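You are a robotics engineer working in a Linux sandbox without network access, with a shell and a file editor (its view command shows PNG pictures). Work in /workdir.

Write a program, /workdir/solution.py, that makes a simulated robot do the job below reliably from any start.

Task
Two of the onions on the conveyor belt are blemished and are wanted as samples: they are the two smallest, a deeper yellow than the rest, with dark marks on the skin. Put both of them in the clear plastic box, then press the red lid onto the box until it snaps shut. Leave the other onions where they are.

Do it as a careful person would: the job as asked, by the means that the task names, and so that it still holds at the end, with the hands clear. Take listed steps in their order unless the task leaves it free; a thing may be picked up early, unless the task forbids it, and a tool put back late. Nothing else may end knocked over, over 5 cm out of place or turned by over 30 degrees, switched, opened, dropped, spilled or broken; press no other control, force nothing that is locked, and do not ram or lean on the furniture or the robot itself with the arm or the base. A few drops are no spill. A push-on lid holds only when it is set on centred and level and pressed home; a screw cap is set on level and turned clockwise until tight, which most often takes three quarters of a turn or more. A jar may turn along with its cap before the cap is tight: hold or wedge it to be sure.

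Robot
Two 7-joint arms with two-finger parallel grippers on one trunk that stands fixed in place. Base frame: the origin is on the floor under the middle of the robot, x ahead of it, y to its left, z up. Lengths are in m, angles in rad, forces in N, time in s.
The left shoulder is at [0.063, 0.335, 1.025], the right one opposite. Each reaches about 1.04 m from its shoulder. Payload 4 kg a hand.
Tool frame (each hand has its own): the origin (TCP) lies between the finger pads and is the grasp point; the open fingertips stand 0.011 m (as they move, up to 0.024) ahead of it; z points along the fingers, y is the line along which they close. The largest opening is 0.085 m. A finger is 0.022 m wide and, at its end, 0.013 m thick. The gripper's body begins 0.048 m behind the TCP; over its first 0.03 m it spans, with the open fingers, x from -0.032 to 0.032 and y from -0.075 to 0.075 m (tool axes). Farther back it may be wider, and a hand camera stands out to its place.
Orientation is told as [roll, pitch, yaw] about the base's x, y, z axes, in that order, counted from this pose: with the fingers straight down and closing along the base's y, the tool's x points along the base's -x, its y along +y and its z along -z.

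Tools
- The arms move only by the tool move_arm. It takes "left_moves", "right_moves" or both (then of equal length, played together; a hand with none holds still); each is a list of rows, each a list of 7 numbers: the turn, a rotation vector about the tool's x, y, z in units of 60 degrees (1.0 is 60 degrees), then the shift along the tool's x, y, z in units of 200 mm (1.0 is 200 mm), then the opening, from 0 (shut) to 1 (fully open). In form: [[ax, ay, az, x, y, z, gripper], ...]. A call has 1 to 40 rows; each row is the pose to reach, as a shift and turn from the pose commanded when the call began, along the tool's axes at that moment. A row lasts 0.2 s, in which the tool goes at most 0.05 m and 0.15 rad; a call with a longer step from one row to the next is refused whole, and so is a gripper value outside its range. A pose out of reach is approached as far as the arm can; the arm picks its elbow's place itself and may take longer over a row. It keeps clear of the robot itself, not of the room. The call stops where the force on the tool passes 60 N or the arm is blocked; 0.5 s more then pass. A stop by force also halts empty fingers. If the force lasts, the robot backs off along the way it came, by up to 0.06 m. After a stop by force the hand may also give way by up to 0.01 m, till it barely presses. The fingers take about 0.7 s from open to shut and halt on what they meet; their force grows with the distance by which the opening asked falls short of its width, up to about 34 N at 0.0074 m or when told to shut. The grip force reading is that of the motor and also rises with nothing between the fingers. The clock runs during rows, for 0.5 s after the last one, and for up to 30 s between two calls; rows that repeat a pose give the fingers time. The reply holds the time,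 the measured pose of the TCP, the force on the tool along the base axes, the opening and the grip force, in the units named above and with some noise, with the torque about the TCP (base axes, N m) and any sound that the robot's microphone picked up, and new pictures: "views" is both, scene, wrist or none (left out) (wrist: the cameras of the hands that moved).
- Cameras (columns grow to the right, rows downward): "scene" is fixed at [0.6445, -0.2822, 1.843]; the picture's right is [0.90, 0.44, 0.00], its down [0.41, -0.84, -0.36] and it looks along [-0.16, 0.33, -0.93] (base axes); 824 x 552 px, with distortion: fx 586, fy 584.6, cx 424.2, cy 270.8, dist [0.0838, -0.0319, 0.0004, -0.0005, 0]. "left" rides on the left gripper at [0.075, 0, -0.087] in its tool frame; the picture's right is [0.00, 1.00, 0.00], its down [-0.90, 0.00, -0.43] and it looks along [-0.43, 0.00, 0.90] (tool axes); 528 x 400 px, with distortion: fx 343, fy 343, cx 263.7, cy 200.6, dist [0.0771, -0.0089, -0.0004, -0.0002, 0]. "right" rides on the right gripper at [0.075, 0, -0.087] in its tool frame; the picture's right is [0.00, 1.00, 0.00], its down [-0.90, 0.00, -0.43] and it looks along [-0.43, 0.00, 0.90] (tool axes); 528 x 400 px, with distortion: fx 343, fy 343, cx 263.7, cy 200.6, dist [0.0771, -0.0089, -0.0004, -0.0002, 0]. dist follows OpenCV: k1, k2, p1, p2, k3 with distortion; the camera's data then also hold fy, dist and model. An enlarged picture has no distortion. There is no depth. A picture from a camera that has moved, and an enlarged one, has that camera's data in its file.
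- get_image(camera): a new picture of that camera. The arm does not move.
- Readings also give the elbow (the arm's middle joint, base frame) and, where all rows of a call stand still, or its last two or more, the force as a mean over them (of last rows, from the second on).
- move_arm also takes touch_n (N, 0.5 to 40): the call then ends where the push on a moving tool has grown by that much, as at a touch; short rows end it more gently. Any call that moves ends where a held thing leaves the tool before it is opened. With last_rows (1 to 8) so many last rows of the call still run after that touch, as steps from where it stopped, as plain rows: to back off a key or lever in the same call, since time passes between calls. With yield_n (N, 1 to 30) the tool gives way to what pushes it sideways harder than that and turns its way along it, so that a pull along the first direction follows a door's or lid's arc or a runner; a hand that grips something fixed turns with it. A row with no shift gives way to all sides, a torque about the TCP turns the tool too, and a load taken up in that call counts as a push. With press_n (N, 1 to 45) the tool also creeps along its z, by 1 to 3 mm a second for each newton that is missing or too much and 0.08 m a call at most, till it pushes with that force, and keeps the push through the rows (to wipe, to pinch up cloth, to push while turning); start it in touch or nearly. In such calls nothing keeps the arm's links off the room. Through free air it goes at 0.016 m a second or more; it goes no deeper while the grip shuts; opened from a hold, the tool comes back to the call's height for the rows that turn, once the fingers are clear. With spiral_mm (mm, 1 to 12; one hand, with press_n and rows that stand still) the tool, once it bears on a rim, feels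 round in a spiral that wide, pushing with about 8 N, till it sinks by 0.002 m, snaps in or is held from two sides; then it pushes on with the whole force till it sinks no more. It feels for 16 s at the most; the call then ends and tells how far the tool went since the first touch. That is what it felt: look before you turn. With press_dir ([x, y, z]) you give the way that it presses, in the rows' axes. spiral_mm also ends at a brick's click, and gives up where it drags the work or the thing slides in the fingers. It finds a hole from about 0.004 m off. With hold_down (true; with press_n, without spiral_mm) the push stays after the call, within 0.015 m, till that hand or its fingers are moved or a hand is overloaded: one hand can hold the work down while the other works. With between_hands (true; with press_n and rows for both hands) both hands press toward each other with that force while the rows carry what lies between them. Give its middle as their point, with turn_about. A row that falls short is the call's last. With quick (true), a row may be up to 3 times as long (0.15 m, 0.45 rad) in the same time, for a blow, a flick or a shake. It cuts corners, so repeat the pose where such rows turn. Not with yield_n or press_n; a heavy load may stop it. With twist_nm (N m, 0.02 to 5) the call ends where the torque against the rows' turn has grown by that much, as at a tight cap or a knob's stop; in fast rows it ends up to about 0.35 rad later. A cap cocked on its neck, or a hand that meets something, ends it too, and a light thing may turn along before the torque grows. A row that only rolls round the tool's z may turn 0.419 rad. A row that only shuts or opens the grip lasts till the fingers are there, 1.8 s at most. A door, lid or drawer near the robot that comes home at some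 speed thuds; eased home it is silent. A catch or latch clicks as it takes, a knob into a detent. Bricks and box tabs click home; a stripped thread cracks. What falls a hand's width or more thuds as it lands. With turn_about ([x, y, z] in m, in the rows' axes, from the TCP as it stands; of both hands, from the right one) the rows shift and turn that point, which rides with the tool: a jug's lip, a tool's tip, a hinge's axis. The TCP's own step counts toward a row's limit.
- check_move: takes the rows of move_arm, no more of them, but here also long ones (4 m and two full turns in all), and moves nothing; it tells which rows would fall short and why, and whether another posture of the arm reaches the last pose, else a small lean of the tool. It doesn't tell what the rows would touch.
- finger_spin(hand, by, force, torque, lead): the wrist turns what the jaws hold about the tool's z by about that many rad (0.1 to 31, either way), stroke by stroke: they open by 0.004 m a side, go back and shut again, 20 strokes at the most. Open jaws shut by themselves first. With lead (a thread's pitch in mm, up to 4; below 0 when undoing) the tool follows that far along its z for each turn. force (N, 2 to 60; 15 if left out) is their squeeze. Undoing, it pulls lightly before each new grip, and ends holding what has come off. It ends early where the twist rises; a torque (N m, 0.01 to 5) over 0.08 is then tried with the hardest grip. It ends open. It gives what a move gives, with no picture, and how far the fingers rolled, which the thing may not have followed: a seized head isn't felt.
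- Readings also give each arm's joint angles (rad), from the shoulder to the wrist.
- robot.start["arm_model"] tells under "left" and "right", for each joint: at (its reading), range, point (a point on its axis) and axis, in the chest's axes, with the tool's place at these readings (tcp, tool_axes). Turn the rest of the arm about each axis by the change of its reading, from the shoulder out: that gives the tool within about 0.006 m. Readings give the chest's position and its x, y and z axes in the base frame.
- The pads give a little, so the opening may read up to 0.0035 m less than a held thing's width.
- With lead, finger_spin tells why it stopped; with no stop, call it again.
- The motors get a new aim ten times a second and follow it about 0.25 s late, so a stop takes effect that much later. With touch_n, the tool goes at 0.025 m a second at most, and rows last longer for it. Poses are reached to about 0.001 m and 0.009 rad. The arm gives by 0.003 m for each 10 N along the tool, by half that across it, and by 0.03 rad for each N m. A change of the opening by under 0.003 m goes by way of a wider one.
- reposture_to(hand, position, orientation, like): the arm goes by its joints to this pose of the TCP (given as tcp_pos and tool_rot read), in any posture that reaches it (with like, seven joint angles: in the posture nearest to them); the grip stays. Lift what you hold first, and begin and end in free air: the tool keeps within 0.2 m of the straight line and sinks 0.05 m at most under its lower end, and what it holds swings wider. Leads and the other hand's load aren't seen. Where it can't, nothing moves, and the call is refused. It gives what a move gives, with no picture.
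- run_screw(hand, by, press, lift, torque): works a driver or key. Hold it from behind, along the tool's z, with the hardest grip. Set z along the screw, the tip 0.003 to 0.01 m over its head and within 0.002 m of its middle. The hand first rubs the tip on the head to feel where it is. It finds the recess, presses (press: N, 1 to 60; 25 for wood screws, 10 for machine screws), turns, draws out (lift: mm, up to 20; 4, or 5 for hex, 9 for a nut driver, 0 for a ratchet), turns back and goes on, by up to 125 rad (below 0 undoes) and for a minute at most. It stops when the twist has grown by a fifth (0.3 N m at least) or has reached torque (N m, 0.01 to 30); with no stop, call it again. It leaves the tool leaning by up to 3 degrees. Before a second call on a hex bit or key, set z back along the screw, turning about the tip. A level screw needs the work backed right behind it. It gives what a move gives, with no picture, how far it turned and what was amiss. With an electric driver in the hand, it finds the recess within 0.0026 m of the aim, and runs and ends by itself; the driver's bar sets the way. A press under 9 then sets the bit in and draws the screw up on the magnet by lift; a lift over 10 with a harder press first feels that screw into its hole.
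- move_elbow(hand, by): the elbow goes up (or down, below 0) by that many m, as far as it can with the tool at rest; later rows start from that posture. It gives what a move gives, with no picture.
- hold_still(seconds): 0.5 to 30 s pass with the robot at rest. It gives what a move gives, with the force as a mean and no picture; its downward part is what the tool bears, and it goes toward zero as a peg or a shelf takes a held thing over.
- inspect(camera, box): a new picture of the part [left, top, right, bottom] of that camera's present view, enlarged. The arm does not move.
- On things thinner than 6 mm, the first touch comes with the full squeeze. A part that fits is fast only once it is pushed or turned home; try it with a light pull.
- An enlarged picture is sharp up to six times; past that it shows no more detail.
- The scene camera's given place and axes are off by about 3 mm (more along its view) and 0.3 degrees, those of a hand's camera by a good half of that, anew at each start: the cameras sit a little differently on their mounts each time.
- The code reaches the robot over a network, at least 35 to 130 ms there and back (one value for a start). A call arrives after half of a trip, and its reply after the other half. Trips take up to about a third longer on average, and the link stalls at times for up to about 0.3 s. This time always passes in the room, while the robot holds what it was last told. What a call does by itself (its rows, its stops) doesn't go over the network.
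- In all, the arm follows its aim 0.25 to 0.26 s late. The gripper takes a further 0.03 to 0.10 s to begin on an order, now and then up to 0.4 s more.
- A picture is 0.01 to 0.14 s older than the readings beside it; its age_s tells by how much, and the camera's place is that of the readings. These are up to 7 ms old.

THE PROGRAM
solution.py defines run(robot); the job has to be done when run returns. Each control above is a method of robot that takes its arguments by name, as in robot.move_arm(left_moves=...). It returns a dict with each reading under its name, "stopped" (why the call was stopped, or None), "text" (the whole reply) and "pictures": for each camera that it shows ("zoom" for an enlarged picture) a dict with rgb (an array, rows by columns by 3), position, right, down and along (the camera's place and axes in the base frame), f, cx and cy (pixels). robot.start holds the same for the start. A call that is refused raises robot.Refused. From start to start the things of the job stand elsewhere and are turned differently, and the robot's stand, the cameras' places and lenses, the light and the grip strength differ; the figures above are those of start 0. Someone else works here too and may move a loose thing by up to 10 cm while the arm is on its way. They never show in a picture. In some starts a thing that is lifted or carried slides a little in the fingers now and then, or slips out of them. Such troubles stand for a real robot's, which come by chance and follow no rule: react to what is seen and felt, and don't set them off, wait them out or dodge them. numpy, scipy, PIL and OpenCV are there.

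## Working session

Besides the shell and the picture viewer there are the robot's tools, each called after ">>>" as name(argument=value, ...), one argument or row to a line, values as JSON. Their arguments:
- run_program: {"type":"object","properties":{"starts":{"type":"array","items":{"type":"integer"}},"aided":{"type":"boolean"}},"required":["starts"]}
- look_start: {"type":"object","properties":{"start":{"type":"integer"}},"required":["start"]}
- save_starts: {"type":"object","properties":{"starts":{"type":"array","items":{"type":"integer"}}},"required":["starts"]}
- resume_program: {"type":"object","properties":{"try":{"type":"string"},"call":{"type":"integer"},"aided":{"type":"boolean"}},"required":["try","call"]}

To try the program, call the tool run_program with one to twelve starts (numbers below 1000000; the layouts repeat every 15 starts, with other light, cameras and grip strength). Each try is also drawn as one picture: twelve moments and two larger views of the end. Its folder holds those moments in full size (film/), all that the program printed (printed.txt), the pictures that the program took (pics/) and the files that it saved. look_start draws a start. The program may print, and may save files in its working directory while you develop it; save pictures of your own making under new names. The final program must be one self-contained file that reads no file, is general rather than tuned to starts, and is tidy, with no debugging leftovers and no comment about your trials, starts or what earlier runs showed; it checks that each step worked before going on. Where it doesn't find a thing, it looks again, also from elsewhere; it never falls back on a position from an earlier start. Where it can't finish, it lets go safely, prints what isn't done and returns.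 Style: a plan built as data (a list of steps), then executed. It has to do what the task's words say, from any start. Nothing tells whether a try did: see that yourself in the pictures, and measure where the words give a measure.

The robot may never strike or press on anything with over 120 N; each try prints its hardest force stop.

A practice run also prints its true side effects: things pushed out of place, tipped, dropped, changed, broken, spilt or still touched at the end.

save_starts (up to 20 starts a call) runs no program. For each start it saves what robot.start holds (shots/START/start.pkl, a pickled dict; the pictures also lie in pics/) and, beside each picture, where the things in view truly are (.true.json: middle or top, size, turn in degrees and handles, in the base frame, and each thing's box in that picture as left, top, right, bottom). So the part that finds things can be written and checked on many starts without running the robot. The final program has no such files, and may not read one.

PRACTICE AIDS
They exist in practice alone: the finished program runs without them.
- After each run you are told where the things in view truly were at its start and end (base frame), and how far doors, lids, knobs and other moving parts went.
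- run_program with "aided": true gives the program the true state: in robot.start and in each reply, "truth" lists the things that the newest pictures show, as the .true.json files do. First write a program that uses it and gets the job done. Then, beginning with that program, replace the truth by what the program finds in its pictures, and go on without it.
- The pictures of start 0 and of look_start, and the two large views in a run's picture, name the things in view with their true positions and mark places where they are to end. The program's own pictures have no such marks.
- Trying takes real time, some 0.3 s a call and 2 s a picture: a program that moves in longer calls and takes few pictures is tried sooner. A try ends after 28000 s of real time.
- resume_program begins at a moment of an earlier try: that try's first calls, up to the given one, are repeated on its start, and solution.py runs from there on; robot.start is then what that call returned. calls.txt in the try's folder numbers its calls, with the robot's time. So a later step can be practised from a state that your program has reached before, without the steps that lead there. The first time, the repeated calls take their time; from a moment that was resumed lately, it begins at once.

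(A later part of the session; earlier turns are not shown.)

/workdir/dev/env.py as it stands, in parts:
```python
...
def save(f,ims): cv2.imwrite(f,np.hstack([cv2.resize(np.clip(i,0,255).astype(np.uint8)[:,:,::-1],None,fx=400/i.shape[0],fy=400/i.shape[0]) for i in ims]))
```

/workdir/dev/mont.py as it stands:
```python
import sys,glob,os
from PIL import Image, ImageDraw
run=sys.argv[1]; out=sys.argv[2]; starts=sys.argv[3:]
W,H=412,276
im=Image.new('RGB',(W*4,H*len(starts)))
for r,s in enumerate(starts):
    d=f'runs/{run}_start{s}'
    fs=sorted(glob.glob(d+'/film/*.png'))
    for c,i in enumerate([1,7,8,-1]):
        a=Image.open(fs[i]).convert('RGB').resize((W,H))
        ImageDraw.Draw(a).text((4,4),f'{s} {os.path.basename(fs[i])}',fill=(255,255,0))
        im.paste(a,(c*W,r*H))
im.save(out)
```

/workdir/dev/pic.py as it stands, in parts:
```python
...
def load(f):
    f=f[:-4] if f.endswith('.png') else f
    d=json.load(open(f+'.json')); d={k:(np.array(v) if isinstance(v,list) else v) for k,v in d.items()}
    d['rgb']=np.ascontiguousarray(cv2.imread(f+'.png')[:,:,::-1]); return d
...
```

View /tmp/m1.png

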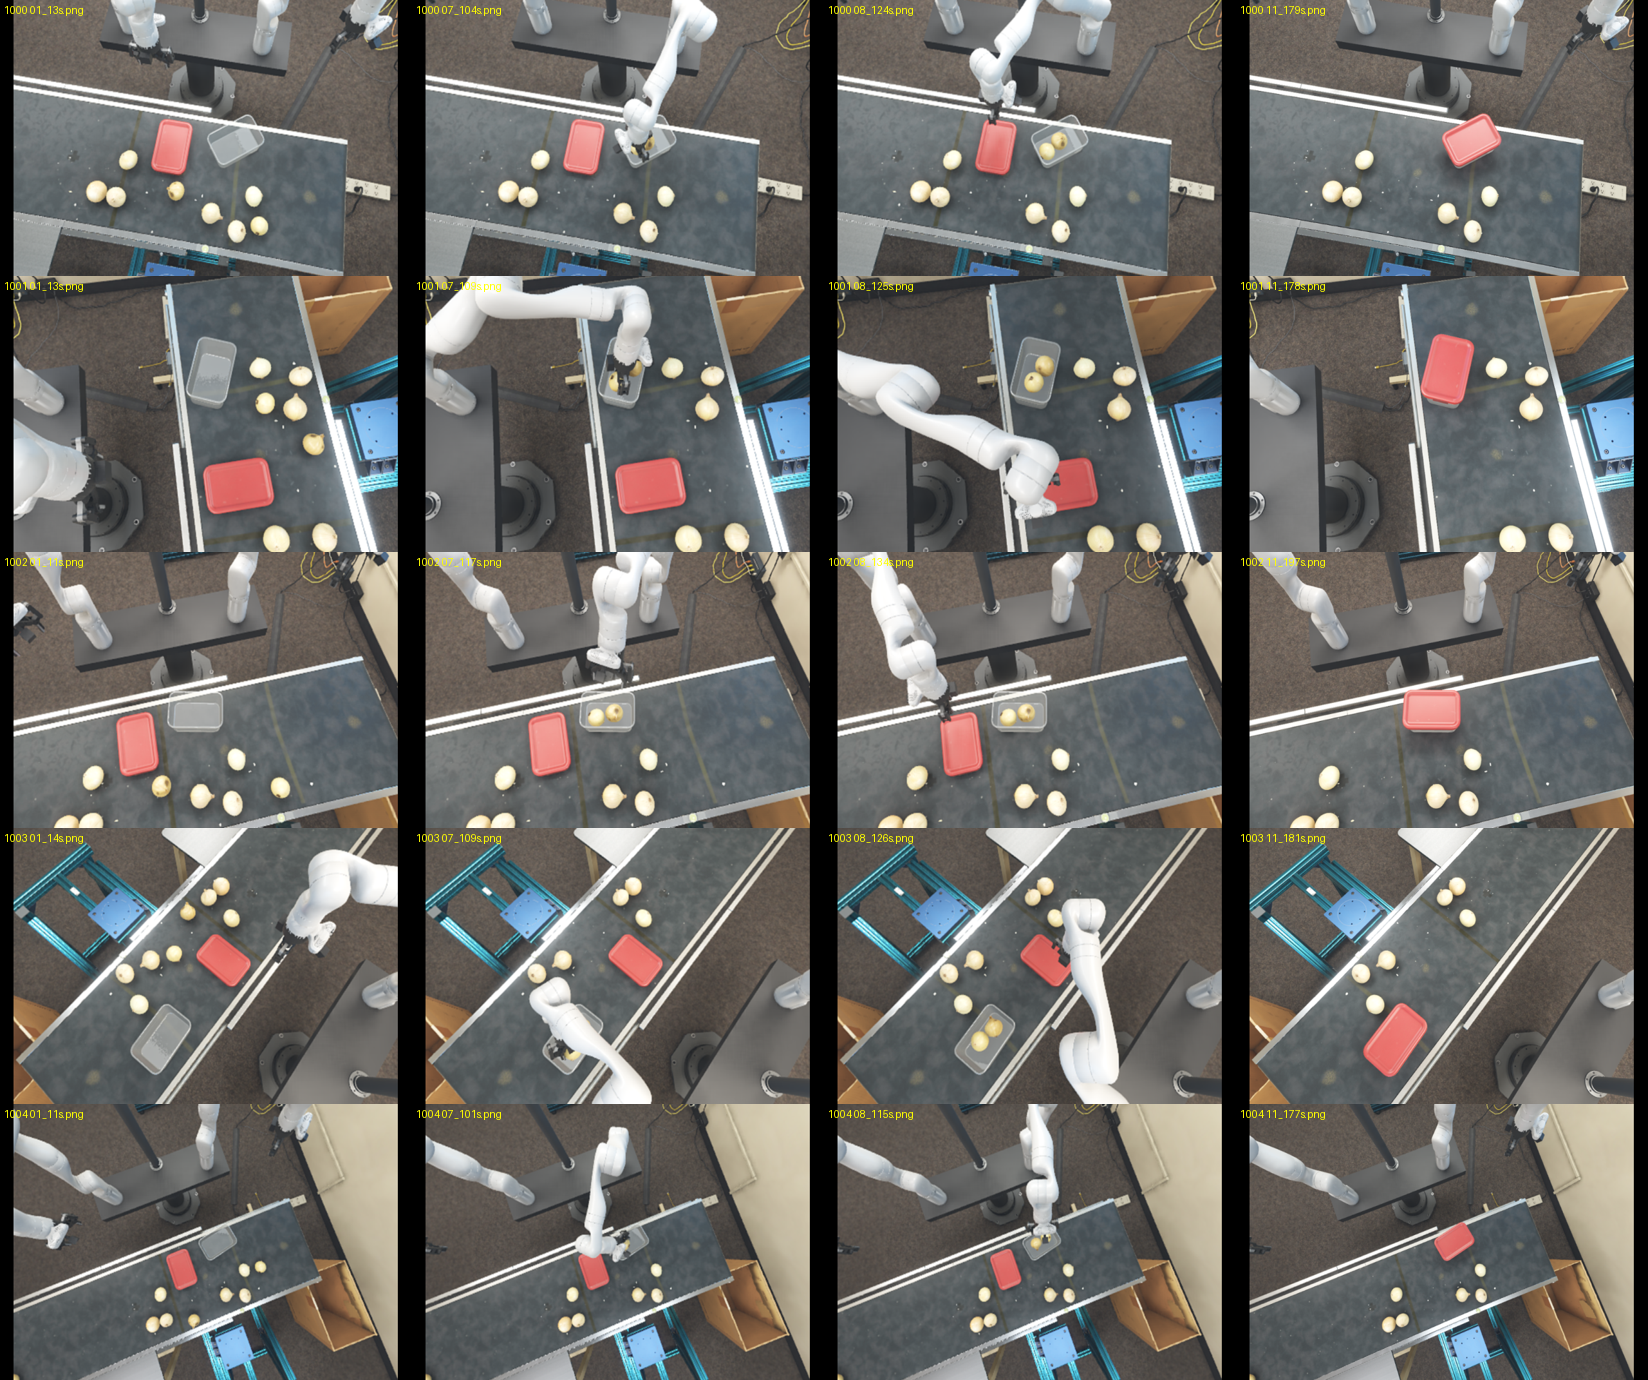

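View /tmp/m2.png

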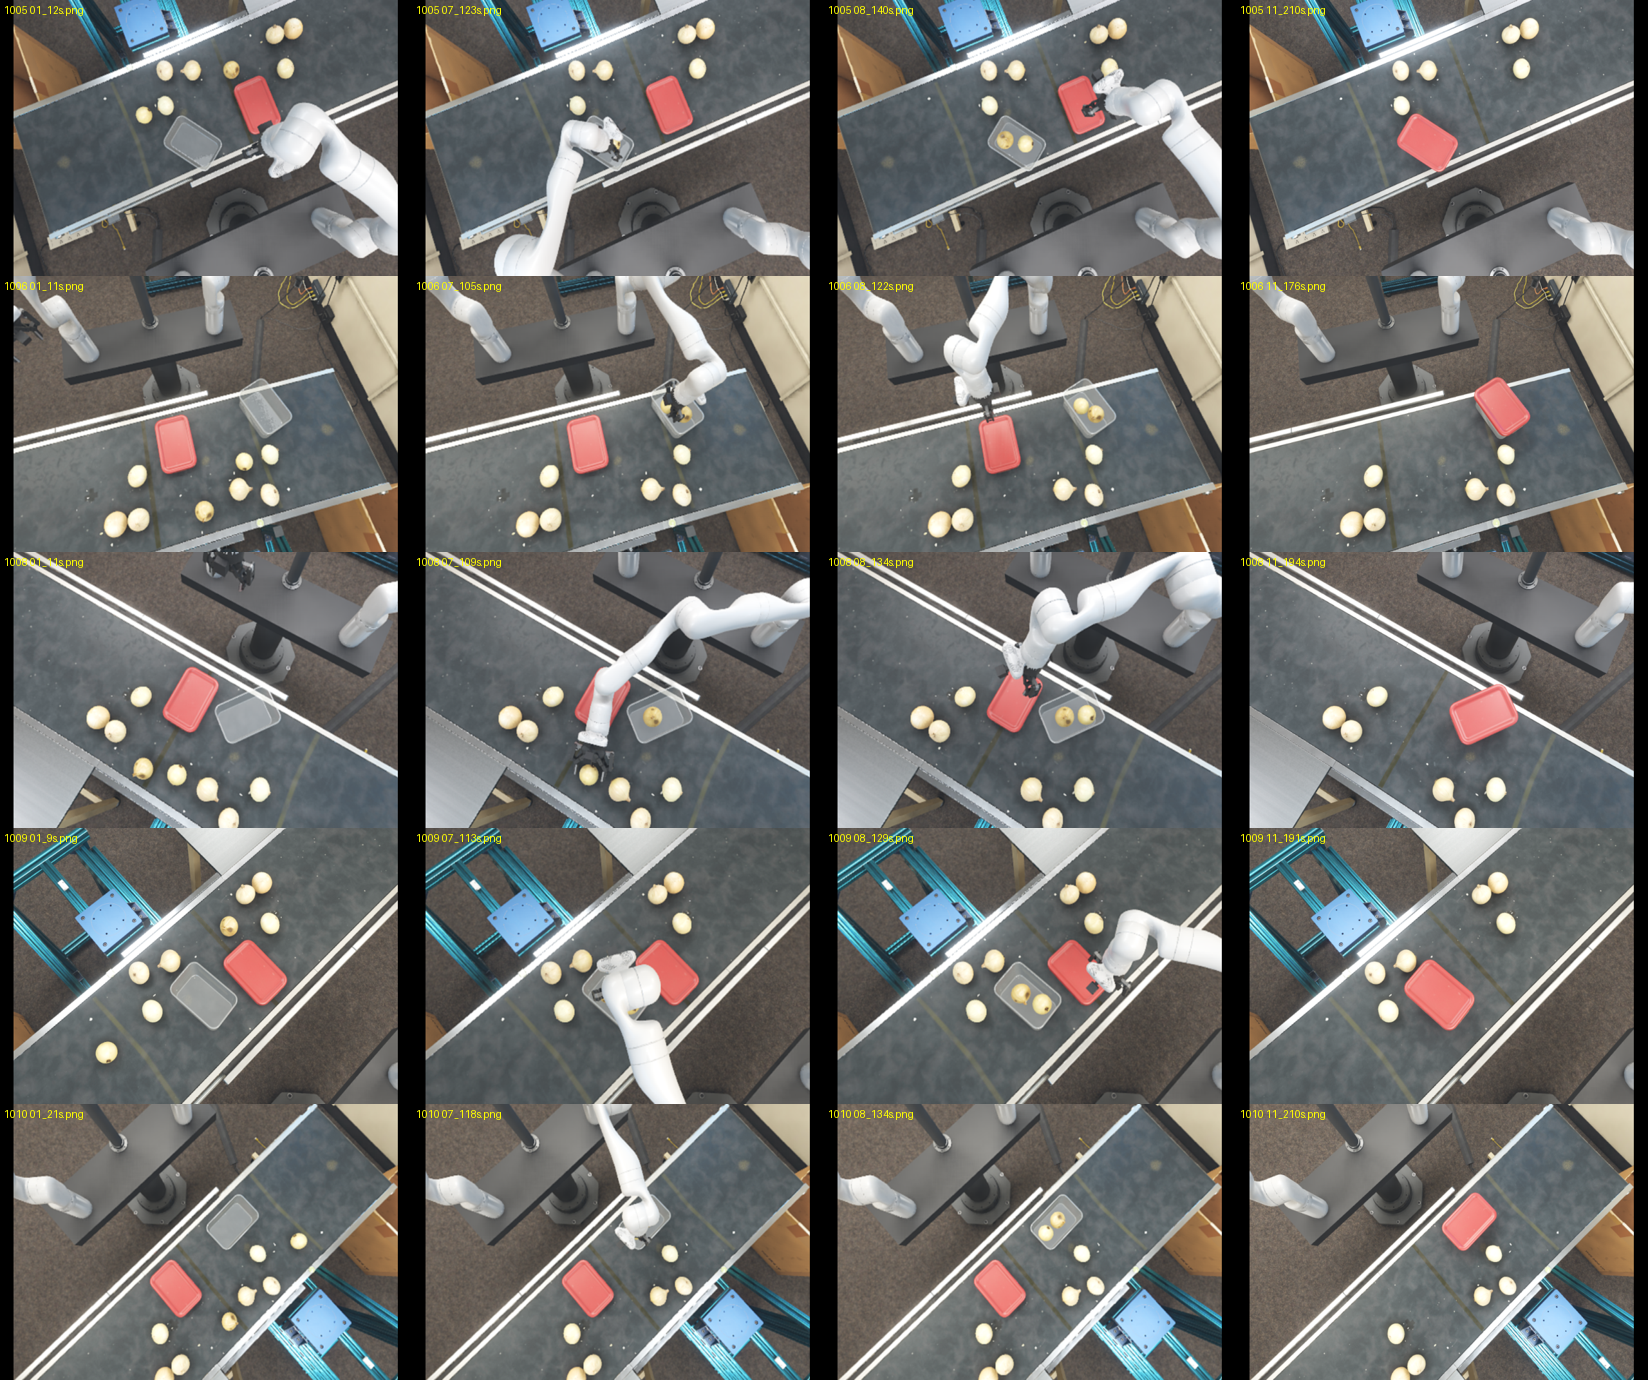

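```bash
cd /workdir && cat > dev/chk38.py <<'EOF'
import json,glob,numpy as np,cv2
T={1000:[(.876,.399),(.808,.065)],1001:[(.823,.168),(.948,.019)],1002:[(.848,.28),(.755,-.13)],1003:[(.811,.122),(.889,-.053)],
1004:[(.796,.399),(.924,-.074)],1005:[(.728,.219),(.757,-.181)],1006:[(.778,.262),(.9,.072)],1007:[(.77,.13),(.878,-.027)],
1008:[(.879,-.028),(.917,-.137)],1009:[(.78,.367),(.818,-.212)],1010:[(.862,.292),(.887,-.142)],1011:[(.606,.127),(.776,-.33)]}
for s,ps in T.items():
    d=f'runs/038_start{s}'
    j=json.load(open(d+'/pics/000_scene.json'))
    if s==1000: print(j)
    fs=sorted(glob.glob(d+'/film/*.png'))
    ims=[cv2.imread(f) for f in fs]
    sc=sorted(glob.glob(d+'/pics/*_scene.png'))
    a=cv2.imread(sc[1]); b=ims[-1]
    R=np.array([j['right'],j['down'],j['along']]); p=np.array(j['position'])
    o=[]
    for x,y in ps:
        c=R@(np.array([x,y,.882])-p)
        u=c[0]/c[2]*j['f']+j['cx']; v=c[1]/c[2]*j['f']+j['cy']
        k=b.shape[0]/a.shape[0]; off=(b.shape[1]-a.shape[1]*k)/2
        ua,va=int(u),int(v); ub,vb=int(u*k+off),int(v*k)
        o.append((int(a[va-4:va+5,ua-4:ua+5,2].mean()),int(b[vb-3:vb+4,ub-3:ub+4,2].mean())))
    print(s,a.shape,b.shape,'red level before/after at true blemished places',o)
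EOF
python3 dev/chk38.py
python3 - <<'EOF'
from PIL import Image
fs=['1007/pics/067_left','1007/pics/076_scene','1007/pics/114_left','1011/pics/064_right','1011/pics/074_scene','1011/pics/113_right']
im=Image.new('RGB',(528*3,800))
for i,f in enumerate(fs):
    im.paste(Image.open(f'/workdir/runs/038_start{f}.png').resize((528,400)),(528*(i%3),400*(i//3)))
im.save('/tmp/m3.png')
EOF
```

```text
{'position': [1.0244, 0.2423, 2.2216], 'right': [-0.1711, 0.9853, 0.0], 'down': [0.933, 0.162, -0.3212], 'along': [-0.3165, -0.055, -0.947], 'f': 741.4, 'cx': 424.2, 'cy': 270.8, 'fy': 739.5, 'dist': [0.0838, -0.0319, 0.0004, -0.0005, 0], 'model': 'radial', 'age_s': 0.093}
1000 (552, 824, 3) (400, 640, 3) red level before/after at true blemished places [(235, 100), (234, 94)]
1001 (552, 824, 3) (400, 640, 3) red level before/after at true blemished places [(240, 90), (236, 101)]
1002 (552, 824, 3) (400, 640, 3) red level before/after at true blemished places [(237, 105), (233, 103)]
1003 (552, 824, 3) (400, 640, 3) red level before/after at true blemished places [(226, 107), (222, 109)]
1004 (552, 824, 3) (400, 640, 3) red level before/after at true blemished places [(254, 77), (254, 91)]
1005 (552, 824, 3) (400, 640, 3) red level before/after at true blemished places [(250, 93), (244, 98)]
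1006 (552, 824, 3) (400, 640, 3) red level before/after at true blemished places [(254, 103), (254, 94)]
1007 (552, 824, 3) (400, 640, 3) red level before/after at true blemished places [(254, 95), (254, 100)]
1008 (552, 824, 3) (400, 640, 3) red level before/after at true blemished places [(254, 86), (254, 99)]
1009 (552, 824, 3) (400, 640, 3) red level before/after at true blemished places [(254, 97), (254, 103)]
1010 (552, 824, 3) (400, 640, 3) red level before/after at true blemished places [(245, 99), (254, 100)]
1011 (552, 824, 3) (400, 640, 3) red level before/after at true blemished places [(253, 101), (250, 104)]
```

View /tmp/m3.png

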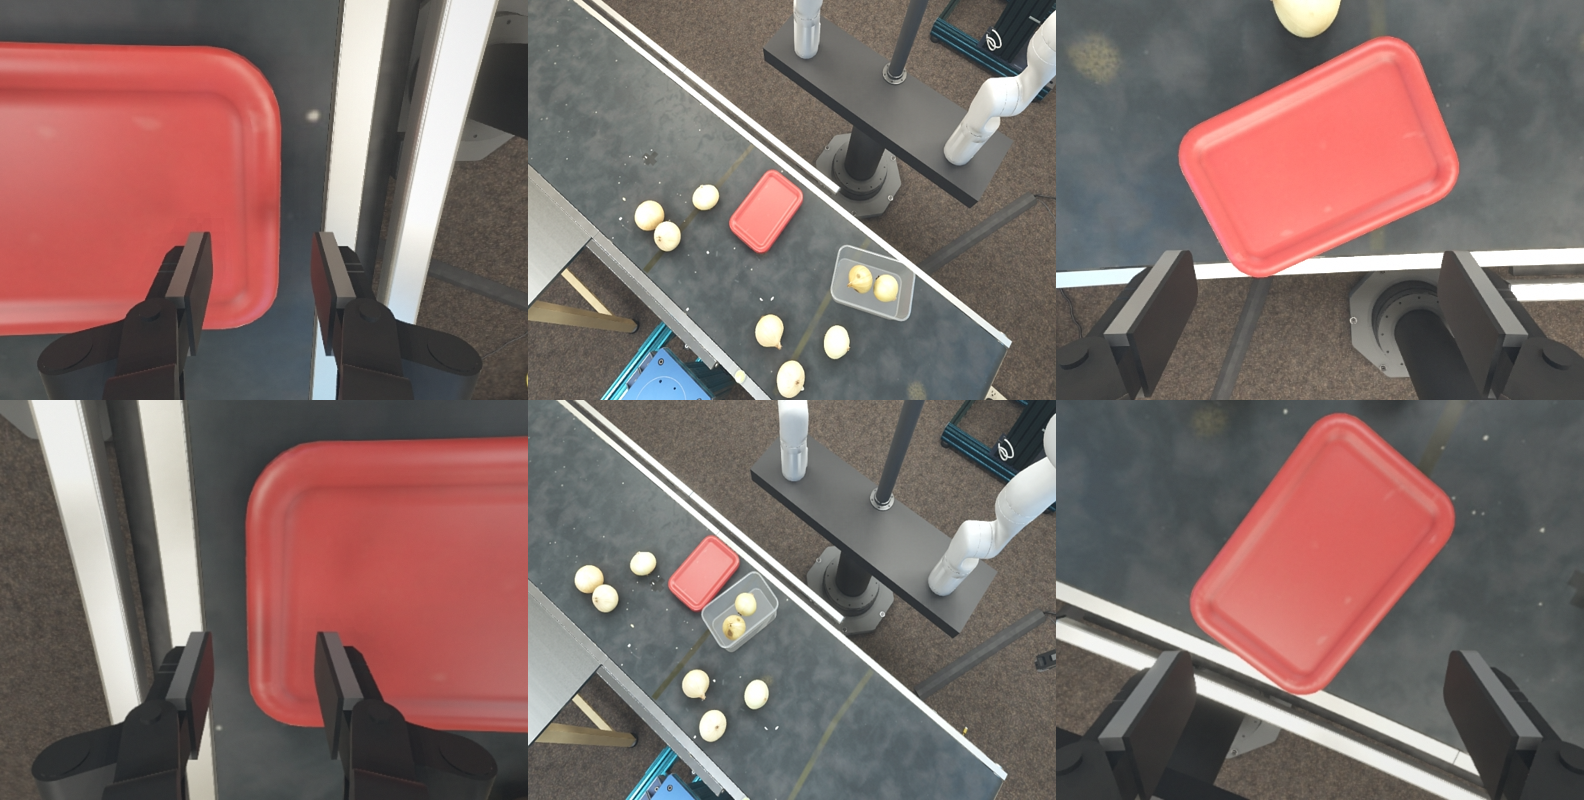

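```bash
cd /workdir && sed -n 1,75p solution.py; echo ...; grep -n "^class \|^def " solution.py | tail -40
```

```text
"""Put the two blemished onions in the clear box, then snap the red lid onto it."""
import copy
import itertools
import math
from dataclasses import dataclass, field
from typing import Callable

import cv2
import numpy as np
from scipy.optimize import least_squares
from scipy.spatial.transform import Rotation

UP = np.array([0.0, 0.0, 1.0])
RAD = math.radians

# The part of the belt within reach, and the belt's height until it has been measured.
WORK_AREA = (0.42, 1.10, -0.70, 0.70)
NOMINAL_BELT_Z = 0.85
BELT_TINT = np.array([0.96, 1.0, 1.01])

# Outlines are (half length, half width, corner radius). A box's pose is that of the middle
# of its top; a lid's pose is that of the middle of its top.
BOX_OUTLINE = (0.101, 0.066, 0.026)
BOX_HEIGHT = 0.098
BOX_LIP = 0.005
BOX_TAPER = 0.007
BOX_FLOOR = 0.003
LID_OUTLINE = (0.105, 0.070, 0.030)
LID_SKIRT = 0.017
LID_HEIGHT = 0.027
LID_TAB_HALF_WIDTH = 0.025
LID_RIM_WIDTH = 0.014
LID_RECESS = 0.004
LID_OVER_BOX = 0.0085
SAMPLE_RADIUS = 0.0325


# ---------------------------------------------------------------- geometry

def unit(vector):
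    return vector / np.linalg.norm(vector, axis=-1, keepdims=True)


def turn(rotation_vector):
    return Rotation.from_rotvec(rotation_vector).as_matrix()


def wrap(angle):
    return (angle + math.pi) % (2 * math.pi) - math.pi


@dataclass
class Pose:
    """A place and three axes (the columns), in the base frame or in another pose's frame."""
    at: np.ndarray
    axes: np.ndarray

    def __mul__(self, other):
        return Pose(self.to_base(other.at), self.axes @ other.axes)

    def inverse(self):
        return Pose(-self.at @ self.axes, self.axes.T)

    def to_base(self, points):
        return self.at + np.asarray(points) @ self.axes.T

    def to_local(self, points):
        return (np.asarray(points) - self.at) @ self.axes

    def shifted(self, shift):
        return Pose(self.at + shift, self.axes)

    def turned(self, rotation_vector, about):
        rotation = turn(rotation_vector)
        return Pose(about + rotation @ (self.at - about), rotation @ self.axes)
...
428:def fit_oval(angles, radii):
436:def measure_onion(picture, at, belt_z):
475:def find_onions(picture, area, belt_z):
490:def distinct(onions):
497:def sample_score(onion, usual_yellow):
513:def tool_axes(yaw, swing=(0.0, 0.0, 0.0)):
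518:def lean_toward(heading, angle):
523:def fingertip(width):
528:def both_sides(blocks):
532:def finger_blocks(width):
549:def block_edges(block, spacing=0.007):
556:def hand_points(*widths):
561:def ball_points(radius):
567:class Setback(Exception):
571:class Link:
594:class Arm:
745:class Scene:
783:class Relief:
813:class Choice:
818:def cheapest(choices):
822:def crowding(reliefs, points):
827:def graded_reliefs(scene, without):
832:def choose_grasp(arm, scene, onion):
846:def view_before_grasp(scene, grasp):
852:def choose_release(arm, scene, radius):
881:def onion_showing_box(scene, axes):
889:def either_way(pose):
894:def pinch_on_lid(camera_side, lean):
901:def lid_over_box(box, overhang, tilt, lift=0.0):
907:def lid_showing_box(box):
913:class LidChoice:
921:def choose_pinch(arms, scene):
947:def require(condition, problem):
952:def level_gap(a, b):
956:def same_way(pose, like):
961:class Load:
973:class Job:
1267:class Step:
1282:def attempt(action, job):
1292:def run(robot):
```

```bash
cd /workdir && n=$(wc -l < src/e_job.py); tail -n $n solution.py
```

```text
    box: Pose


def choose_pinch(arms, scene):
    """Which hand takes the lid by which end, and which end of the box that goes to."""
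    reliefs, points = graded_reliefs(scene, scene.lid), hand_points(PINCH_OPENING, LID_RIM_WIDTH)
    choices = []
    for arm, lid, box, camera_side, lean in itertools.product(
            arms, either_way(scene.lid), either_way(scene.box), (1, -1), np.radians(range(-40, 41, 5))):
        pinch = pinch_on_lid(camera_side, lean)
        poses = [place * pinch for place in (lid, lid.shifted(UP * PINCH_HOVER), lid_showing_box(box),
                                             lid_over_box(box, -0.005, 0.0))]
        if arm.reaches(*poses):
            spins = [arm.split(pose)[2] for pose in poses]
            cost = (crowding(reliefs, poses[0].to_base(points)) + 8 * abs(lean) + 0.1 * np.ptp(spins) ** 2
                    + 0.05 * np.max(np.abs(spins)) ** 2 + 2 * max(map(arm.stretch, poses))
                    + 0.3 * scene.times_tried(poses[0]))
            choices.append(LidChoice(cost, arm, lid, pinch, box))
    return cheapest(choices)


# ---------------------------------------------------------------- the job

SAMPLES_WANTED = 2
SURVEY_TRIES = 6
PRESS_FORCES = (22, 34)
OTHER_VIEWPOINTS = np.array([(0, 0, 0), (0, 0, 0), (0, 0.04, 0.02), (0, -0.04, 0.02), (-0.03, 0, 0.03)])


def require(condition, problem):
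    if not condition:
        raise Setback(problem)


def level_gap(a, b):
    return math.hypot(*(a.at - b.at)[:2])


def same_way(pose, like):
    return min(either_way(pose), key=lambda option: option.gap(like)[1])


@dataclass
class Load:
    """What a hand holds: where it was taken from, and the opening that lets it go."""
    arm: Arm
    taken_at: Pose
    width: float
    open_width: float

    @property
    def held(self):
        return self.arm.width > 0.6 * self.width


class Job:
    def __init__(self, robot):
        self.link = Link(robot)
        self.arms = [Arm(self.link, side) for side in ("left", "right")]
        self.scene = Scene()
        self.samples, self.unconfirmed = [], []
        self.boxed = self.presses = self.setbacks = 0
        self.load = None
        self.lid_is_set = self.lid_is_shut = False

    # ---- getting about

    def travel(self, arm, target):
        """Go up, across above everything on the belt, and gently down again."""
        above = arm.raised(target, self.scene.carry_z)
        arm.move(arm.raised(arm.pose, self.scene.carry_z), above)
        if above.at[2] > target.at[2] + 0.001:
            require(not arm.feel(target, 4, 0.01), "something is in the hand's way")

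    def park(self, arm):
        place = arm.shoulder + (0.24, 0.245 * arm.outward, 0.175)
        if np.linalg.norm(arm.pose.at - place) > 0.03:
            self.travel(arm, Pose(place, tool_axes(arm.heading(place) + math.pi)))
            arm.untwist()

    def use(self, arm, opening=FULL_OPENING):
        """Make room for one hand."""
        for other in self.arms:
            if other is not arm:
                self.park(other)
        arm.grip = opening
        return arm

    def nearest_arm(self, point):
        return min(self.arms, key=lambda arm: np.linalg.norm(point - arm.shoulder))

    def look_from(self, arm, point, standoff):
        """Take a picture with a hand's camera; after repeated setbacks, from a little elsewhere."""
        point = point + OTHER_VIEWPOINTS[self.setbacks % len(OTHER_VIEWPOINTS)]
        self.travel(self.use(arm), arm.raised(arm.aimed_at(point, standoff), self.scene.carry_z))
        return arm.picture()

    def take_hold(self, arm, width, tolerance):
        open_width = arm.grip
        arm.set_grip(0.0)
        self.load = Load(arm, arm.pose, arm.width, open_width)
        require(abs(arm.width - width) < tolerance, f"the jaws shut to {arm.width:.3f} m instead of {width:.3f} m")

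    def release(self, open_width):
        self.load.arm.set_grip(open_width)
        self.load = None

    def let_go(self):
        """Put back whatever is still held."""
        if self.load and self.load.held and self.load.width > 0.005:
            arm, place = self.load.arm, self.load.taken_at
            if np.linalg.norm(arm.pose.at - place.at) > 0.005:
                arm.move(arm.raised(arm.pose, self.scene.carry_z), arm.raised(place, self.scene.carry_z))
                arm.feel(place, 3)
            self.release(self.load.open_width)
        self.load = None

    def clear_hands(self):
        self.let_go()
        for arm in self.arms:
            self.park(arm)

    # ---- looking

    def views(self):
        """The scene camera's picture, then the hands' own from over each part of the belt."""
        self.clear_hands()
        yield self.link.picture("scene")
        for arm, (x, y) in itertools.product(self.arms, ((0.64, 0.35), (0.86, 0.35), (0.86, 0.08), (0.64, 0.08))):
            yield self.look_from(arm, np.array([x, y * arm.outward, self.scene.belt_z]), 0.33)

    def survey(self):
        """Find the lid, the box and the samples that are still on the belt."""
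        scene, lid, box, onions = self.scene, None, None, []
        for picture in self.views():
            lid = lid or find_lid(picture, WORK_AREA, scene.belt_z + LID_HEIGHT)
            if lid and self.covers_box(lid):
                scene.lid = lid
                self.look_at_lid(self.nearest_arm(lid.at))
                return
            box = box or find_box(picture, WORK_AREA, scene.belt_z + BOX_HEIGHT)
            if box:
                scene.set_box(box)
            scene.onions = onions = distinct(onions + find_onions(picture, WORK_AREA, scene.belt_z))
            if lid and box and self.single_out_samples() + max(self.boxed, len(scene.boxed)) >= SAMPLES_WANTED:
                break
        require(lid and box, "the box or the lid is not to be seen")
        scene.lid = lid
        self.look_into_box(self.nearest_arm(box.at))

    def single_out_samples(self):
        """List the loose onions that look blemished, the likeliest first; returns how many are beyond doubt."""
        loose = self.scene.loose
        usual_yellow = np.median([onion.yellow for onion in loose]) if loose else 0.0
        score = {onion: sample_score(onion, usual_yellow) for onion in loose}
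        doubts = {onion: sum(level_gap(onion, other) < 0.025 for other in self.unconfirmed) for onion in loose}
        self.samples = sorted((onion for onion in loose if score[onion] > 0.5),
                              key=lambda onion: (doubts[onion], -score[onion]))
        return sum(score[onion] > 1.5 and not doubts[onion] for onion in self.samples)

    def covers_box(self, lid):
        return (self.boxed >= SAMPLES_WANTED and lid.at[2] > self.scene.belt_z + 0.07
                and level_gap(lid, self.scene.box) < 0.14)

    def look_into_box(self, arm):
        """Measure the box closely, and with it the belt's height, and see which onions lie in it."""
        scene = self.scene
        picture = self.look_from(arm, scene.box.at, 0.18)
        box = find_box(picture, area_round(scene.box.at, 0.25), scene.box.at[2])
        require(box and level_gap(box, scene.box) < 0.04, "the box is not where it was")
        loose = scene.loose
        scene.set_box(box)
        seen = find_onions(picture, area_round(box.at, 0.14), scene.belt_z + BOX_FLOOR)
        scene.onions = loose + [onion for onion in seen if scene.in_box(onion)]
        self.boxed = max(self.boxed, len(scene.boxed))

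    def look_at_lid(self, arm):
        """Measure the lid closely and judge how it lies; a lid that has been set on goes where the box goes."""
        scene = self.scene
        picture = self.look_from(arm, scene.lid.at, 0.18)
        lid = find_lid(picture, area_round(scene.lid.at, 0.3), scene.lid.at[2])
        require(lid and level_gap(lid, scene.lid) < 0.04, "the lid is not where it was")
        scene.lid = lid
        seated = lid_over_box(scene.box, 0, 0)
        level = abs(lid.at[2] - seated.at[2]) < 0.008 and lid.tilt < RAD(4)
        centred = level_gap(lid, seated) < 0.012 and same_way(lid, seated).gap(seated)[1] < RAD(5)
        if level and self.lid_is_set:
            scene.box = level_pose((*lid.at[:2], scene.box.at[2]), lid.yaw)
        on_box = level and (centred or self.lid_is_set)
        self.lid_is_set = on_box and (self.link.heard_snap or self.presses < len(PRESS_FORCES))

    def find_again(self, picture, onion, tolerance):
        """Confirm a sample from close by, and bring its place and those of its neighbours up to date."""
        scene = self.scene
        seen = find_onions(picture, area_round(onion.at, 0.16), scene.ground_under(onion))
        match = min(seen, key=lambda other: level_gap(other, onion), default=None)
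        if not match or level_gap(match, onion) > tolerance or sample_score(match, match.yellow) < -1.5:
            self.unconfirmed.append(onion)
            raise Setback("the blemished onion is not where it was")
        for sighting in seen:
            known = min(scene.onions, key=lambda other: level_gap(other, sighting))
            if level_gap(known, sighting) < 0.03:
                known.at = sighting.at
            else:
                scene.onions.append(sighting)

    def box_beside_load(self, picture):
        """Measure the box from over it with a thing in the hand; returns how far it was off."""
        known = self.scene.box
        box = follow_box(picture, known, LEVEL if self.scene.belt_was_felt else LEVEL_NEAR_HEIGHT)
        require(box, "the box is not where it was")
        self.scene.set_box(box)
        return level_gap(box, known) + 0.1 * box.gap(known)[1]

    # ---- the samples

    def put_sample_in_box(self):
        require(self.samples, "no blemished onion is to be seen")
        onion, count = self.samples[0], self.boxed
        releases = {arm: choose_release(arm, self.scene, SAMPLE_RADIUS) for arm in self.arms}
        arm = min(self.arms, key=lambda arm: choose_grasp(arm, self.scene, onion).cost + releases[arm].cost)
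        require(releases[arm].pose, "the box is out of reach")
        self.pick_onion(arm, onion)
        self.place_onion(arm, releases[arm].pose)
        self.look_into_box(arm)
        require(self.boxed > count, "the onion is not in the box")

    def pick_onion(self, arm, onion):
        self.find_again(self.look_from(arm, onion.at, 0.15), onion, 0.025)
        grasp = choose_grasp(arm, self.scene, onion)
        require(grasp.pose, "the onion is out of reach")
        self.scene.tried_holds.append(grasp.pose)
        self.travel(arm, view_before_grasp(self.scene, grasp.pose))
        self.find_again(arm.picture(), onion, 0.01)
        target = Pose(onion.at, grasp.pose.axes)
        arm.settle(target.shifted(UP * 0.055))
        arm.feel(target, 3, 0.008)
        require(arm.pose.gap(target)[0] < 0.012, "the fingers met something on the way to the onion")
        self.take_hold(arm, 2 * SAMPLE_RADIUS, 0.012)
        self.samples.remove(onion)
        self.scene.onions.remove(onion)

    def place_onion(self, arm, target):
        in_box = self.scene.box.inverse() * target
        for _ in range(3):
            view = onion_showing_box(self.scene, (self.scene.box * in_box).axes)
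            self.travel(arm, arm.raised(view, self.scene.carry_z))
            picture = arm.picture()
            picture.hide(arm.pose.to_base(ball_points(0.04)))
            if self.box_beside_load(picture) < 0.012:
                break
        else:
            raise Setback("the box does not keep its place")
        target = self.scene.box * in_box
        require(arm.reaches(target), "the box has moved out of reach")
        arm.settle(arm.raised(target, self.scene.carry_z - 0.01))
        arm.feel(target, 3, 0.008)
        require(self.load.held, "the onion slipped out")
        require(arm.pose.gap(target)[0] < 0.025, "the hand met something on the way into the box")
        self.release(arm.width + RELEASE_GAP + 0.002)
        arm.move(arm.raised(arm.pose, self.scene.carry_z), row_shift=0.015)

    # ---- the lid

    def set_lid_on_box(self):
        self.look_at_lid(self.choose_lid_hold().arm)
        hold = self.choose_lid_hold()
        self.scene.box = hold.box
        self.pick_lid(hold)
        self.hook_lid(hold.arm, self.line_up_lid(hold.arm, hold.pinch))
        self.look_at_lid(hold.arm)
        require(self.lid_is_set, "the lid does not lie centred and level on the box")

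    def choose_lid_hold(self):
        hold = choose_pinch(self.arms, self.scene)
        require(hold.cost < math.inf, "no hand reaches both the lid and the box")
        return hold

    def pick_lid(self, hold):
        scene, arm = self.scene, self.use(hold.arm, PINCH_OPENING)
        scene.tried_holds.append(hold.lid * hold.pinch)
        self.travel(arm, (hold.lid * hold.pinch).shifted(UP * PINCH_HOVER))
        fit = fit_contour(lid_contour, arm.picture(), hold.lid, LEVEL_NEAR_HEIGHT)
        require(fit.agreement > 0.7, "the lid is not where it was")
        target = fit.pose * hold.pinch
        arm.move(target.shifted(UP * 0.015))
        arm.settle(target.shifted(UP * 0.015))
        touched = arm.feel(target.shifted(UP * -0.009), 2, 0.0015)
        require(arm.pose.at[2] < target.at[2] + 0.008, "the fingers met something on the way to the lid's rim")
        felt_belt_z = (arm.pose * hold.pinch.inverse()).at[2] + PINCH_GIVE - LID_HEIGHT
        self.take_hold(arm, LID_RIM_WIDTH - 0.002, 0.004)
        if touched and fit.pose.tilt < RAD(1.5) and abs(felt_belt_z - scene.belt_z) < 0.008:
            scene.belt_z, scene.belt_was_felt = felt_belt_z, True
            scene.set_box(scene.box)
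        arm.move(arm.pose.shifted(UP * PINCH_HOVER), row_shift=0.01)

    def line_up_lid(self, arm, pinch):
        """See the lid and the box's near end in one picture; returns the tool's pose in the lid's frame."""
        for _ in range(3):
            arm.move(arm.raised(arm.pose, self.scene.carry_z))
            arm.move(lid_showing_box(self.scene.box) * pinch, row_shift=0.03, pivot=pinch.inverse().at)
            picture = arm.picture()
            fit = fit_contour(lid_contour, picture, arm.pose * pinch.inverse(), IN_THE_JAWS,
                              (0.012, 0.007, 0.004, 0.0025, 0.002))
            require(self.load.held and fit.agreement > 0.6, "the lid has slipped in the fingers")
            if self.box_beside_load(picture) < 0.012:
                self.link.heard_snap, self.presses = False, 0
                return fit.pose.inverse() * arm.pose
        raise Setback("the box does not keep its place")

    def hook_lid(self, arm, pinch):
        """Hook the held end over the rim, which lines box and lid up, and swing the far end down."""
        box = self.scene.box
        arm.move(lid_over_box(box, 0.012, HOOK_TILT, 0.03) * pinch, row_shift=0.02)
        arm.settle(lid_over_box(box, 0.012, HOOK_TILT, 0.012) * pinch)
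        expected = lid_over_box(box, 0.012, HOOK_TILT) * pinch
        touched = arm.feel(expected.shifted(UP * -0.008), 1.5, 0.0015)
        lift = arm.pose.at[2] - expected.at[2]
        require(touched and self.load.held and lift < 0.008, "the lid's end did not go over the rim")
        arm.move(*[lid_over_box(box, overhang, HOOK_TILT * share, lift) * pinch
                   for overhang, share in ((0.0, 1), (-0.001, 0.75), (-0.002, 0.5), (-0.003, 0.25), (-0.004, 0))],
                 row_shift=0.002)
        self.release(PINCH_OPENING)
        arm.move(arm.pose.shifted(UP * PINCH_HOVER), row_shift=0.01)
        self.scene.lid = lid_over_box(box, -0.003, 0)

    def press_lid_shut(self):
        lid = self.scene.lid
        middle = lid.at - UP * LID_RECESS
        arm = self.use(self.nearest_arm(middle), 0.0)
        heading = arm.heading(middle)
        leans = [tool_axes(heading + math.pi, lean_toward(heading, RAD(lean))) for lean in range(0, 60, 4)]
        poses = [Pose(middle - fingertip(0) * axes[:, 2], axes) for axes in leans]
        target = next((pose for pose in poses if arm.reaches(pose.shifted(UP * 0.03))), None)
        require(target, "the box is out of reach")
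        self.travel(arm, target.shifted(UP * 0.025))
        fit = fit_contour(lid_contour, arm.picture(), lid, LEVEL_NEAR_HEIGHT)
        require(fit.agreement > 0.55, "the lid is not where it was")
        require(arm.feel(target.shifted(UP * -0.01), 2, 0.002), "the fingers did not find the lid")
        force = PRESS_FORCES[min(self.presses, len(PRESS_FORCES) - 1)]
        arm.play([arm.pose] * 7, press_n=force, press_dir=(-UP @ arm.pose.axes).tolist())
        self.presses += 1
        arm.play(arm.path([arm.pose.shifted(UP * 0.07)], 0.015))
        self.look_at_lid(arm)
        self.lid_is_shut = self.lid_is_set and self.link.heard_snap
        require(self.lid_is_shut, "the lid did not snap shut")


@dataclass
class Step:
    goal: str
    action: Callable
    is_done: Callable
    tries: int


PLAN = [
    Step("the first blemished onion is in the box", Job.put_sample_in_box, lambda job: job.boxed >= 1, 8),
    Step("the second blemished onion is in the box", Job.put_sample_in_box, lambda job: job.boxed >= 2, 8),
    Step("the lid lies centred and level on the box", Job.set_lid_on_box, lambda job: job.lid_is_set, 14),
    Step("the lid has snapped shut", Job.press_lid_shut, lambda job: job.lid_is_shut, 5),
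]


def attempt(action, job):
    try:
        action(job)
    except (Setback, ValueError) as setback:
        print(f"Setback: {setback}.")
        job.setbacks += 1
        return False
    return True


def run(robot):
    job = Job(robot)
    tries_left = {step.goal: step.tries for step in PLAN}
    up_to_date = False
    while up_to_date or any(attempt(Job.survey, job) for _ in range(SURVEY_TRIES)):
        step = next((step for step in PLAN if not step.is_done(job)), None)
        if step is None or tries_left[step.goal] == 0:
            break
        tries_left[step.goal] -= 1
        up_to_date = attempt(step.action, job)
        if up_to_date:
            job.setbacks = 0
    any(attempt(Job.clear_hands, job) for _ in range(3))
    undone = [step.goal for step in PLAN if not step.is_done(job)]
    print("Not achieved: " + "; ".join(undone) + "." if undone else "Both samples are in the box and the lid is shut.")
```

>>> run_program(
  starts=[1012,1013,1014,2040,2041,2042,2043,2044,2045,2046,2047,2048],
  aided=false,
)

```text
start 1012: the program ran to its end; ended at 180 s after 76 calls; force stops 0; side effects: none; picture: runs/039_start1012/film.png
truly, at the start (base frame, m): blemished onion middle [0.681, 0.31, 0.882], turned 138.0 degrees; sample box middle [0.549, 0.131, 0.899], turned -117.0 degrees; blemished onion middle [0.817, -0.041, 0.882], turned -168.0 degrees; lid middle [0.59, -0.138, 0.868], turned 0.0 degrees; onion middle [0.674, -0.298, 0.883], turned 0.0 degrees
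truly, at the end (base frame, m): sample box middle [0.549, 0.131, 0.899], turned -117.0 degrees
Both samples are in the box and the lid is shut.

start 1013: the program ran to its end; ended at 199 s after 79 calls; force stops 0; side effects: none; picture: runs/039_start1013/film.png
truly, at the start (base frame, m): blemished onion middle [0.8, 0.225, 0.882], turned 32.0 degrees; sample box middle [0.598, 0.063, 0.899], turned 95.0 degrees; blemished onion middle [0.858, -0.277, 0.882], turned -180.0 degrees
truly, at the end (base frame, m): 
Both samples are in the box and the lid is shut.

start 1014: the program ran to its end; ended at 205 s after 78 calls; force stops 0; side effects: none; picture: runs/039_start1014/film.png
truly, at the start (base frame, m): blemished onion middle [0.928, 0.24, 0.882], turned 56.0 degrees; sample box middle [0.574, 0.209, 0.899], turned -84.0 degrees; blemished onion middle [0.818, -0.204, 0.882], turned -7.0 degrees; lid middle [0.64, -0.171, 0.868], turned 0.0 degrees
truly, at the end (base frame, m): 
Both samples are in the box and the lid is shut.

start 2040: the program ran to its end; ended at 218 s after 81 calls; force stops 0; side effects: none; picture: runs/039_start2040/film.png
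truly, at the start (base frame, m): blemished onion middle [0.728, 0.219, 0.882], turned 29.0 degrees; sample box middle [0.547, 0.072, 0.899], turned -144.0 degrees; blemished onion middle [0.757, -0.181, 0.882], turned -65.0 degrees; lid middle [0.59, -0.228, 0.868], turned 0.0 degrees
truly, at the end (base frame, m): sample box middle [0.547, 0.073, 0.899], turned -145.0 degrees
Both samples are in the box and the lid is shut.

start 2041: the program ran to its end; ended at 241 s after 94 calls; force stops 0; side effects: none; picture: runs/039_start2041/film.png
truly, at the start (base frame, m): blemished onion middle [0.778, 0.262, 0.882], turned 86.0 degrees; sample box middle [0.61, 0.39, 0.899], turned -162.0 degrees; blemished onion middle [0.9, 0.072, 0.882], turned 100.0 degrees; lid middle [0.64, 0.015, 0.868], turned 0.0 degrees; onion middle [0.724, -0.145, 0.883], turned 0.0 degrees
truly, at the end (base frame, m): sample box middle [0.612, 0.391, 0.899], turned -161.0 degrees; lid middle [0.612, 0.391, 0.946], turned 19.0 degrees
Setback: the left arm stopped in row 6 (left hand): the held thing left the tool; the commanded pose is now the measured one.
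Both samples are in the box and the lid is shut.

start 2042: the program ran to its end; ended at 179 s after 76 calls; force stops 0; side effects: none; picture: runs/039_start2042/film.png
truly, at the start (base frame, m): blemished onion middle [0.77, 0.13, 0.882], turned -67.0 degrees; sample box middle [0.622, 0.308, 0.899], turned -68.0 degrees; blemished onion middle [0.878, -0.027, 0.882], turned 46.0 degrees; lid middle [0.64, -0.038, 0.868], turned 0.0 degrees
truly, at the end (base frame, m): 
Both samples are in the box and the lid is shut.

start 2043: the program ran to its end; ended at 210 s after 76 calls; force stops 0; side effects: none; picture: runs/039_start2043/film.png
truly, at the start (base frame, m): blemished onion middle [0.879, -0.028, 0.882], turned -75.0 degrees; sample box middle [0.6, 0.09, 0.899], turned 143.0 degrees; blemished onion middle [0.917, -0.137, 0.882], turned 98.0 degrees; onion middle [0.778, 0.236, 0.885], turned 0.0 degrees; lid middle [0.64, -0.114, 0.868], turned 0.0 degrees
truly, at the end (base frame, m): sample box middle [0.602, 0.088, 0.899], turned 142.0 degrees
Both samples are in the box and the lid is shut.

start 2044: the program ran to its end; ended at 205 s after 79 calls; force stops 0; side effects: none; picture: runs/039_start2044/film.png
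truly, at the start (base frame, m): blemished onion middle [0.78, 0.367, 0.882], turned -95.0 degrees; sample box middle [0.689, 0.029, 0.899], turned -172.0 degrees; blemished onion middle [0.818, -0.212, 0.882], turned -153.0 degrees
truly, at the end (base frame, m): 
Both samples are in the box and the lid is shut.

start 2045: the program ran to its end; ended at 196 s after 78 calls; force stops 0; side effects: none; picture: runs/039_start2045/film.png
truly, at the start (base frame, m): blemished onion middle [0.862, 0.292, 0.882], turned -77.0 degrees; sample box middle [0.615, 0.128, 0.899], turned 92.0 degrees; blemished onion middle [0.887, -0.142, 0.882], turned 163.0 degrees
truly, at the end (base frame, m): 
Both samples are in the box and the lid is shut.

start 2046: the program ran to its end; ended at 179 s after 75 calls; force stops 0; side effects: none; picture: runs/039_start2046/film.png
truly, at the start (base frame, m): blemished onion middle [0.606, 0.127, 0.882], turned 89.0 degrees; sample box middle [0.596, -0.096, 0.899], turned 166.0 degrees; blemished onion middle [0.776, -0.33, 0.882], turned -28.0 degrees; lid middle [0.59, -0.279, 0.868], turned 0.0 degrees; onion middle [0.728, 0.072, 0.885], turned 0.0 degrees; onion middle [0.674, -0.439, 0.883], turned 0.0 degrees
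truly, at the end (base frame, m): blemished onion middle [0.554, -0.086, 0.886], turned 95.0 degrees; sample box middle [0.6, -0.096, 0.899], turned 165.0 degrees
Both samples are in the box and the lid is shut.

start 2047: the program ran to its end; ended at 185 s after 76 calls; force stops 0; side effects: none; picture: runs/039_start2047/film.png
truly, at the start (base frame, m): blemished onion middle [0.681, 0.31, 0.882], turned 138.0 degrees; sample box middle [0.549, 0.131, 0.899], turned -117.0 degrees; blemished onion middle [0.817, -0.041, 0.882], turned -168.0 degrees; lid middle [0.59, -0.138, 0.868], turned 0.0 degrees; onion middle [0.674, -0.298, 0.883], turned 0.0 degrees
truly, at the end (base frame, m): sample box middle [0.551, 0.132, 0.899], turned -117.0 degrees
Both samples are in the box and the lid is shut.

start 2048: the program ran to its end; ended at 251 s after 94 calls; force stops 0; side effects: none; picture: runs/039_start2048/film.png
truly, at the start (base frame, m): blemished onion middle [0.8, 0.225, 0.882], turned 32.0 degrees; sample box middle [0.598, 0.063, 0.899], turned 95.0 degrees; blemished onion middle [0.858, -0.277, 0.882], turned -180.0 degrees; lid middle [0.64, -0.307, 0.868], turned 0.0 degrees
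truly, at the end (base frame, m): 
Setback: the right arm stopped in row 2 (right hand): the held thing left the tool; the commanded pose is now the measured one.
Both samples are in the box and the lid is shut.
```

```bash
cd /workdir && python3 dev/mont.py 039 /tmp/m4.png 1012 1013 1014 2040 2042 && python3 dev/mont.py 039 /tmp/m5.png 2043 2044 2045 2046 2047 && cmp solution.py runs/039_start2048/solution.py && cmp solution.py runs/038_start1000/solution.py && echo identical
sed -e 's/038_start/039_start/' -e '/^T=/,/^1008/d' dev/chk38.py > /tmp/c.py
python3 - <<'EOF'
T="""T={1012:[(.681,.31),(.817,-.041)],1013:[(.8,.225),(.858,-.277)],1014:[(.928,.24),(.818,-.204)],2040:[(.728,.219),(.757,-.181)],
2041:[(.778,.262),(.9,.072)],2042:[(.77,.13),(.878,-.027)],2043:[(.879,-.028),(.917,-.137)],2044:[(.78,.367),(.818,-.212)],
2045:[(.862,.292),(.887,-.142)],2046:[(.606,.127),(.776,-.33)],2047:[(.681,.31),(.817,-.041)],2048:[(.8,.225),(.858,-.277)]}
"""
exec(T+open('/tmp/c.py').read())
EOF
```

```text
identical
1012 (552, 824, 3) (400, 640, 3) red level before/after at true blemished places [(245, 100), (241, 94)]
1013 (552, 824, 3) (400, 640, 3) red level before/after at true blemished places [(252, 95), (217, 107)]
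1014 (552, 824, 3) (400, 640, 3) red level before/after at true blemished places [(234, 97), (226, 106)]
2040 (552, 824, 3) (400, 640, 3) red level before/after at true blemished places [(254, 100), (248, 92)]
2041 (552, 824, 3) (400, 640, 3) red level before/after at true blemished places [(211, 106), (211, 100)]
2042 (552, 824, 3) (400, 640, 3) red level before/after at true blemished places [(222, 98), (218, 97)]
2043 (552, 824, 3) (400, 640, 3) red level before/after at true blemished places [(254, 87), (254, 106)]
2044 (552, 824, 3) (400, 640, 3) red level before/after at true blemished places [(235, 86), (230, 92)]
2045 (552, 824, 3) (400, 640, 3) red level before/after at true blemished places [(254, 92), (216, 86)]
2046 (552, 824, 3) (400, 640, 3) red level before/after at true blemished places [(225, 97), (216, 103)]
2047 (552, 824, 3) (400, 640, 3) red level before/after at true blemished places [(254, 93), (254, 88)]
2048 (552, 824, 3) (400, 640, 3) red level before/after at true blemished places [(217, 94), (173, 102)]
```

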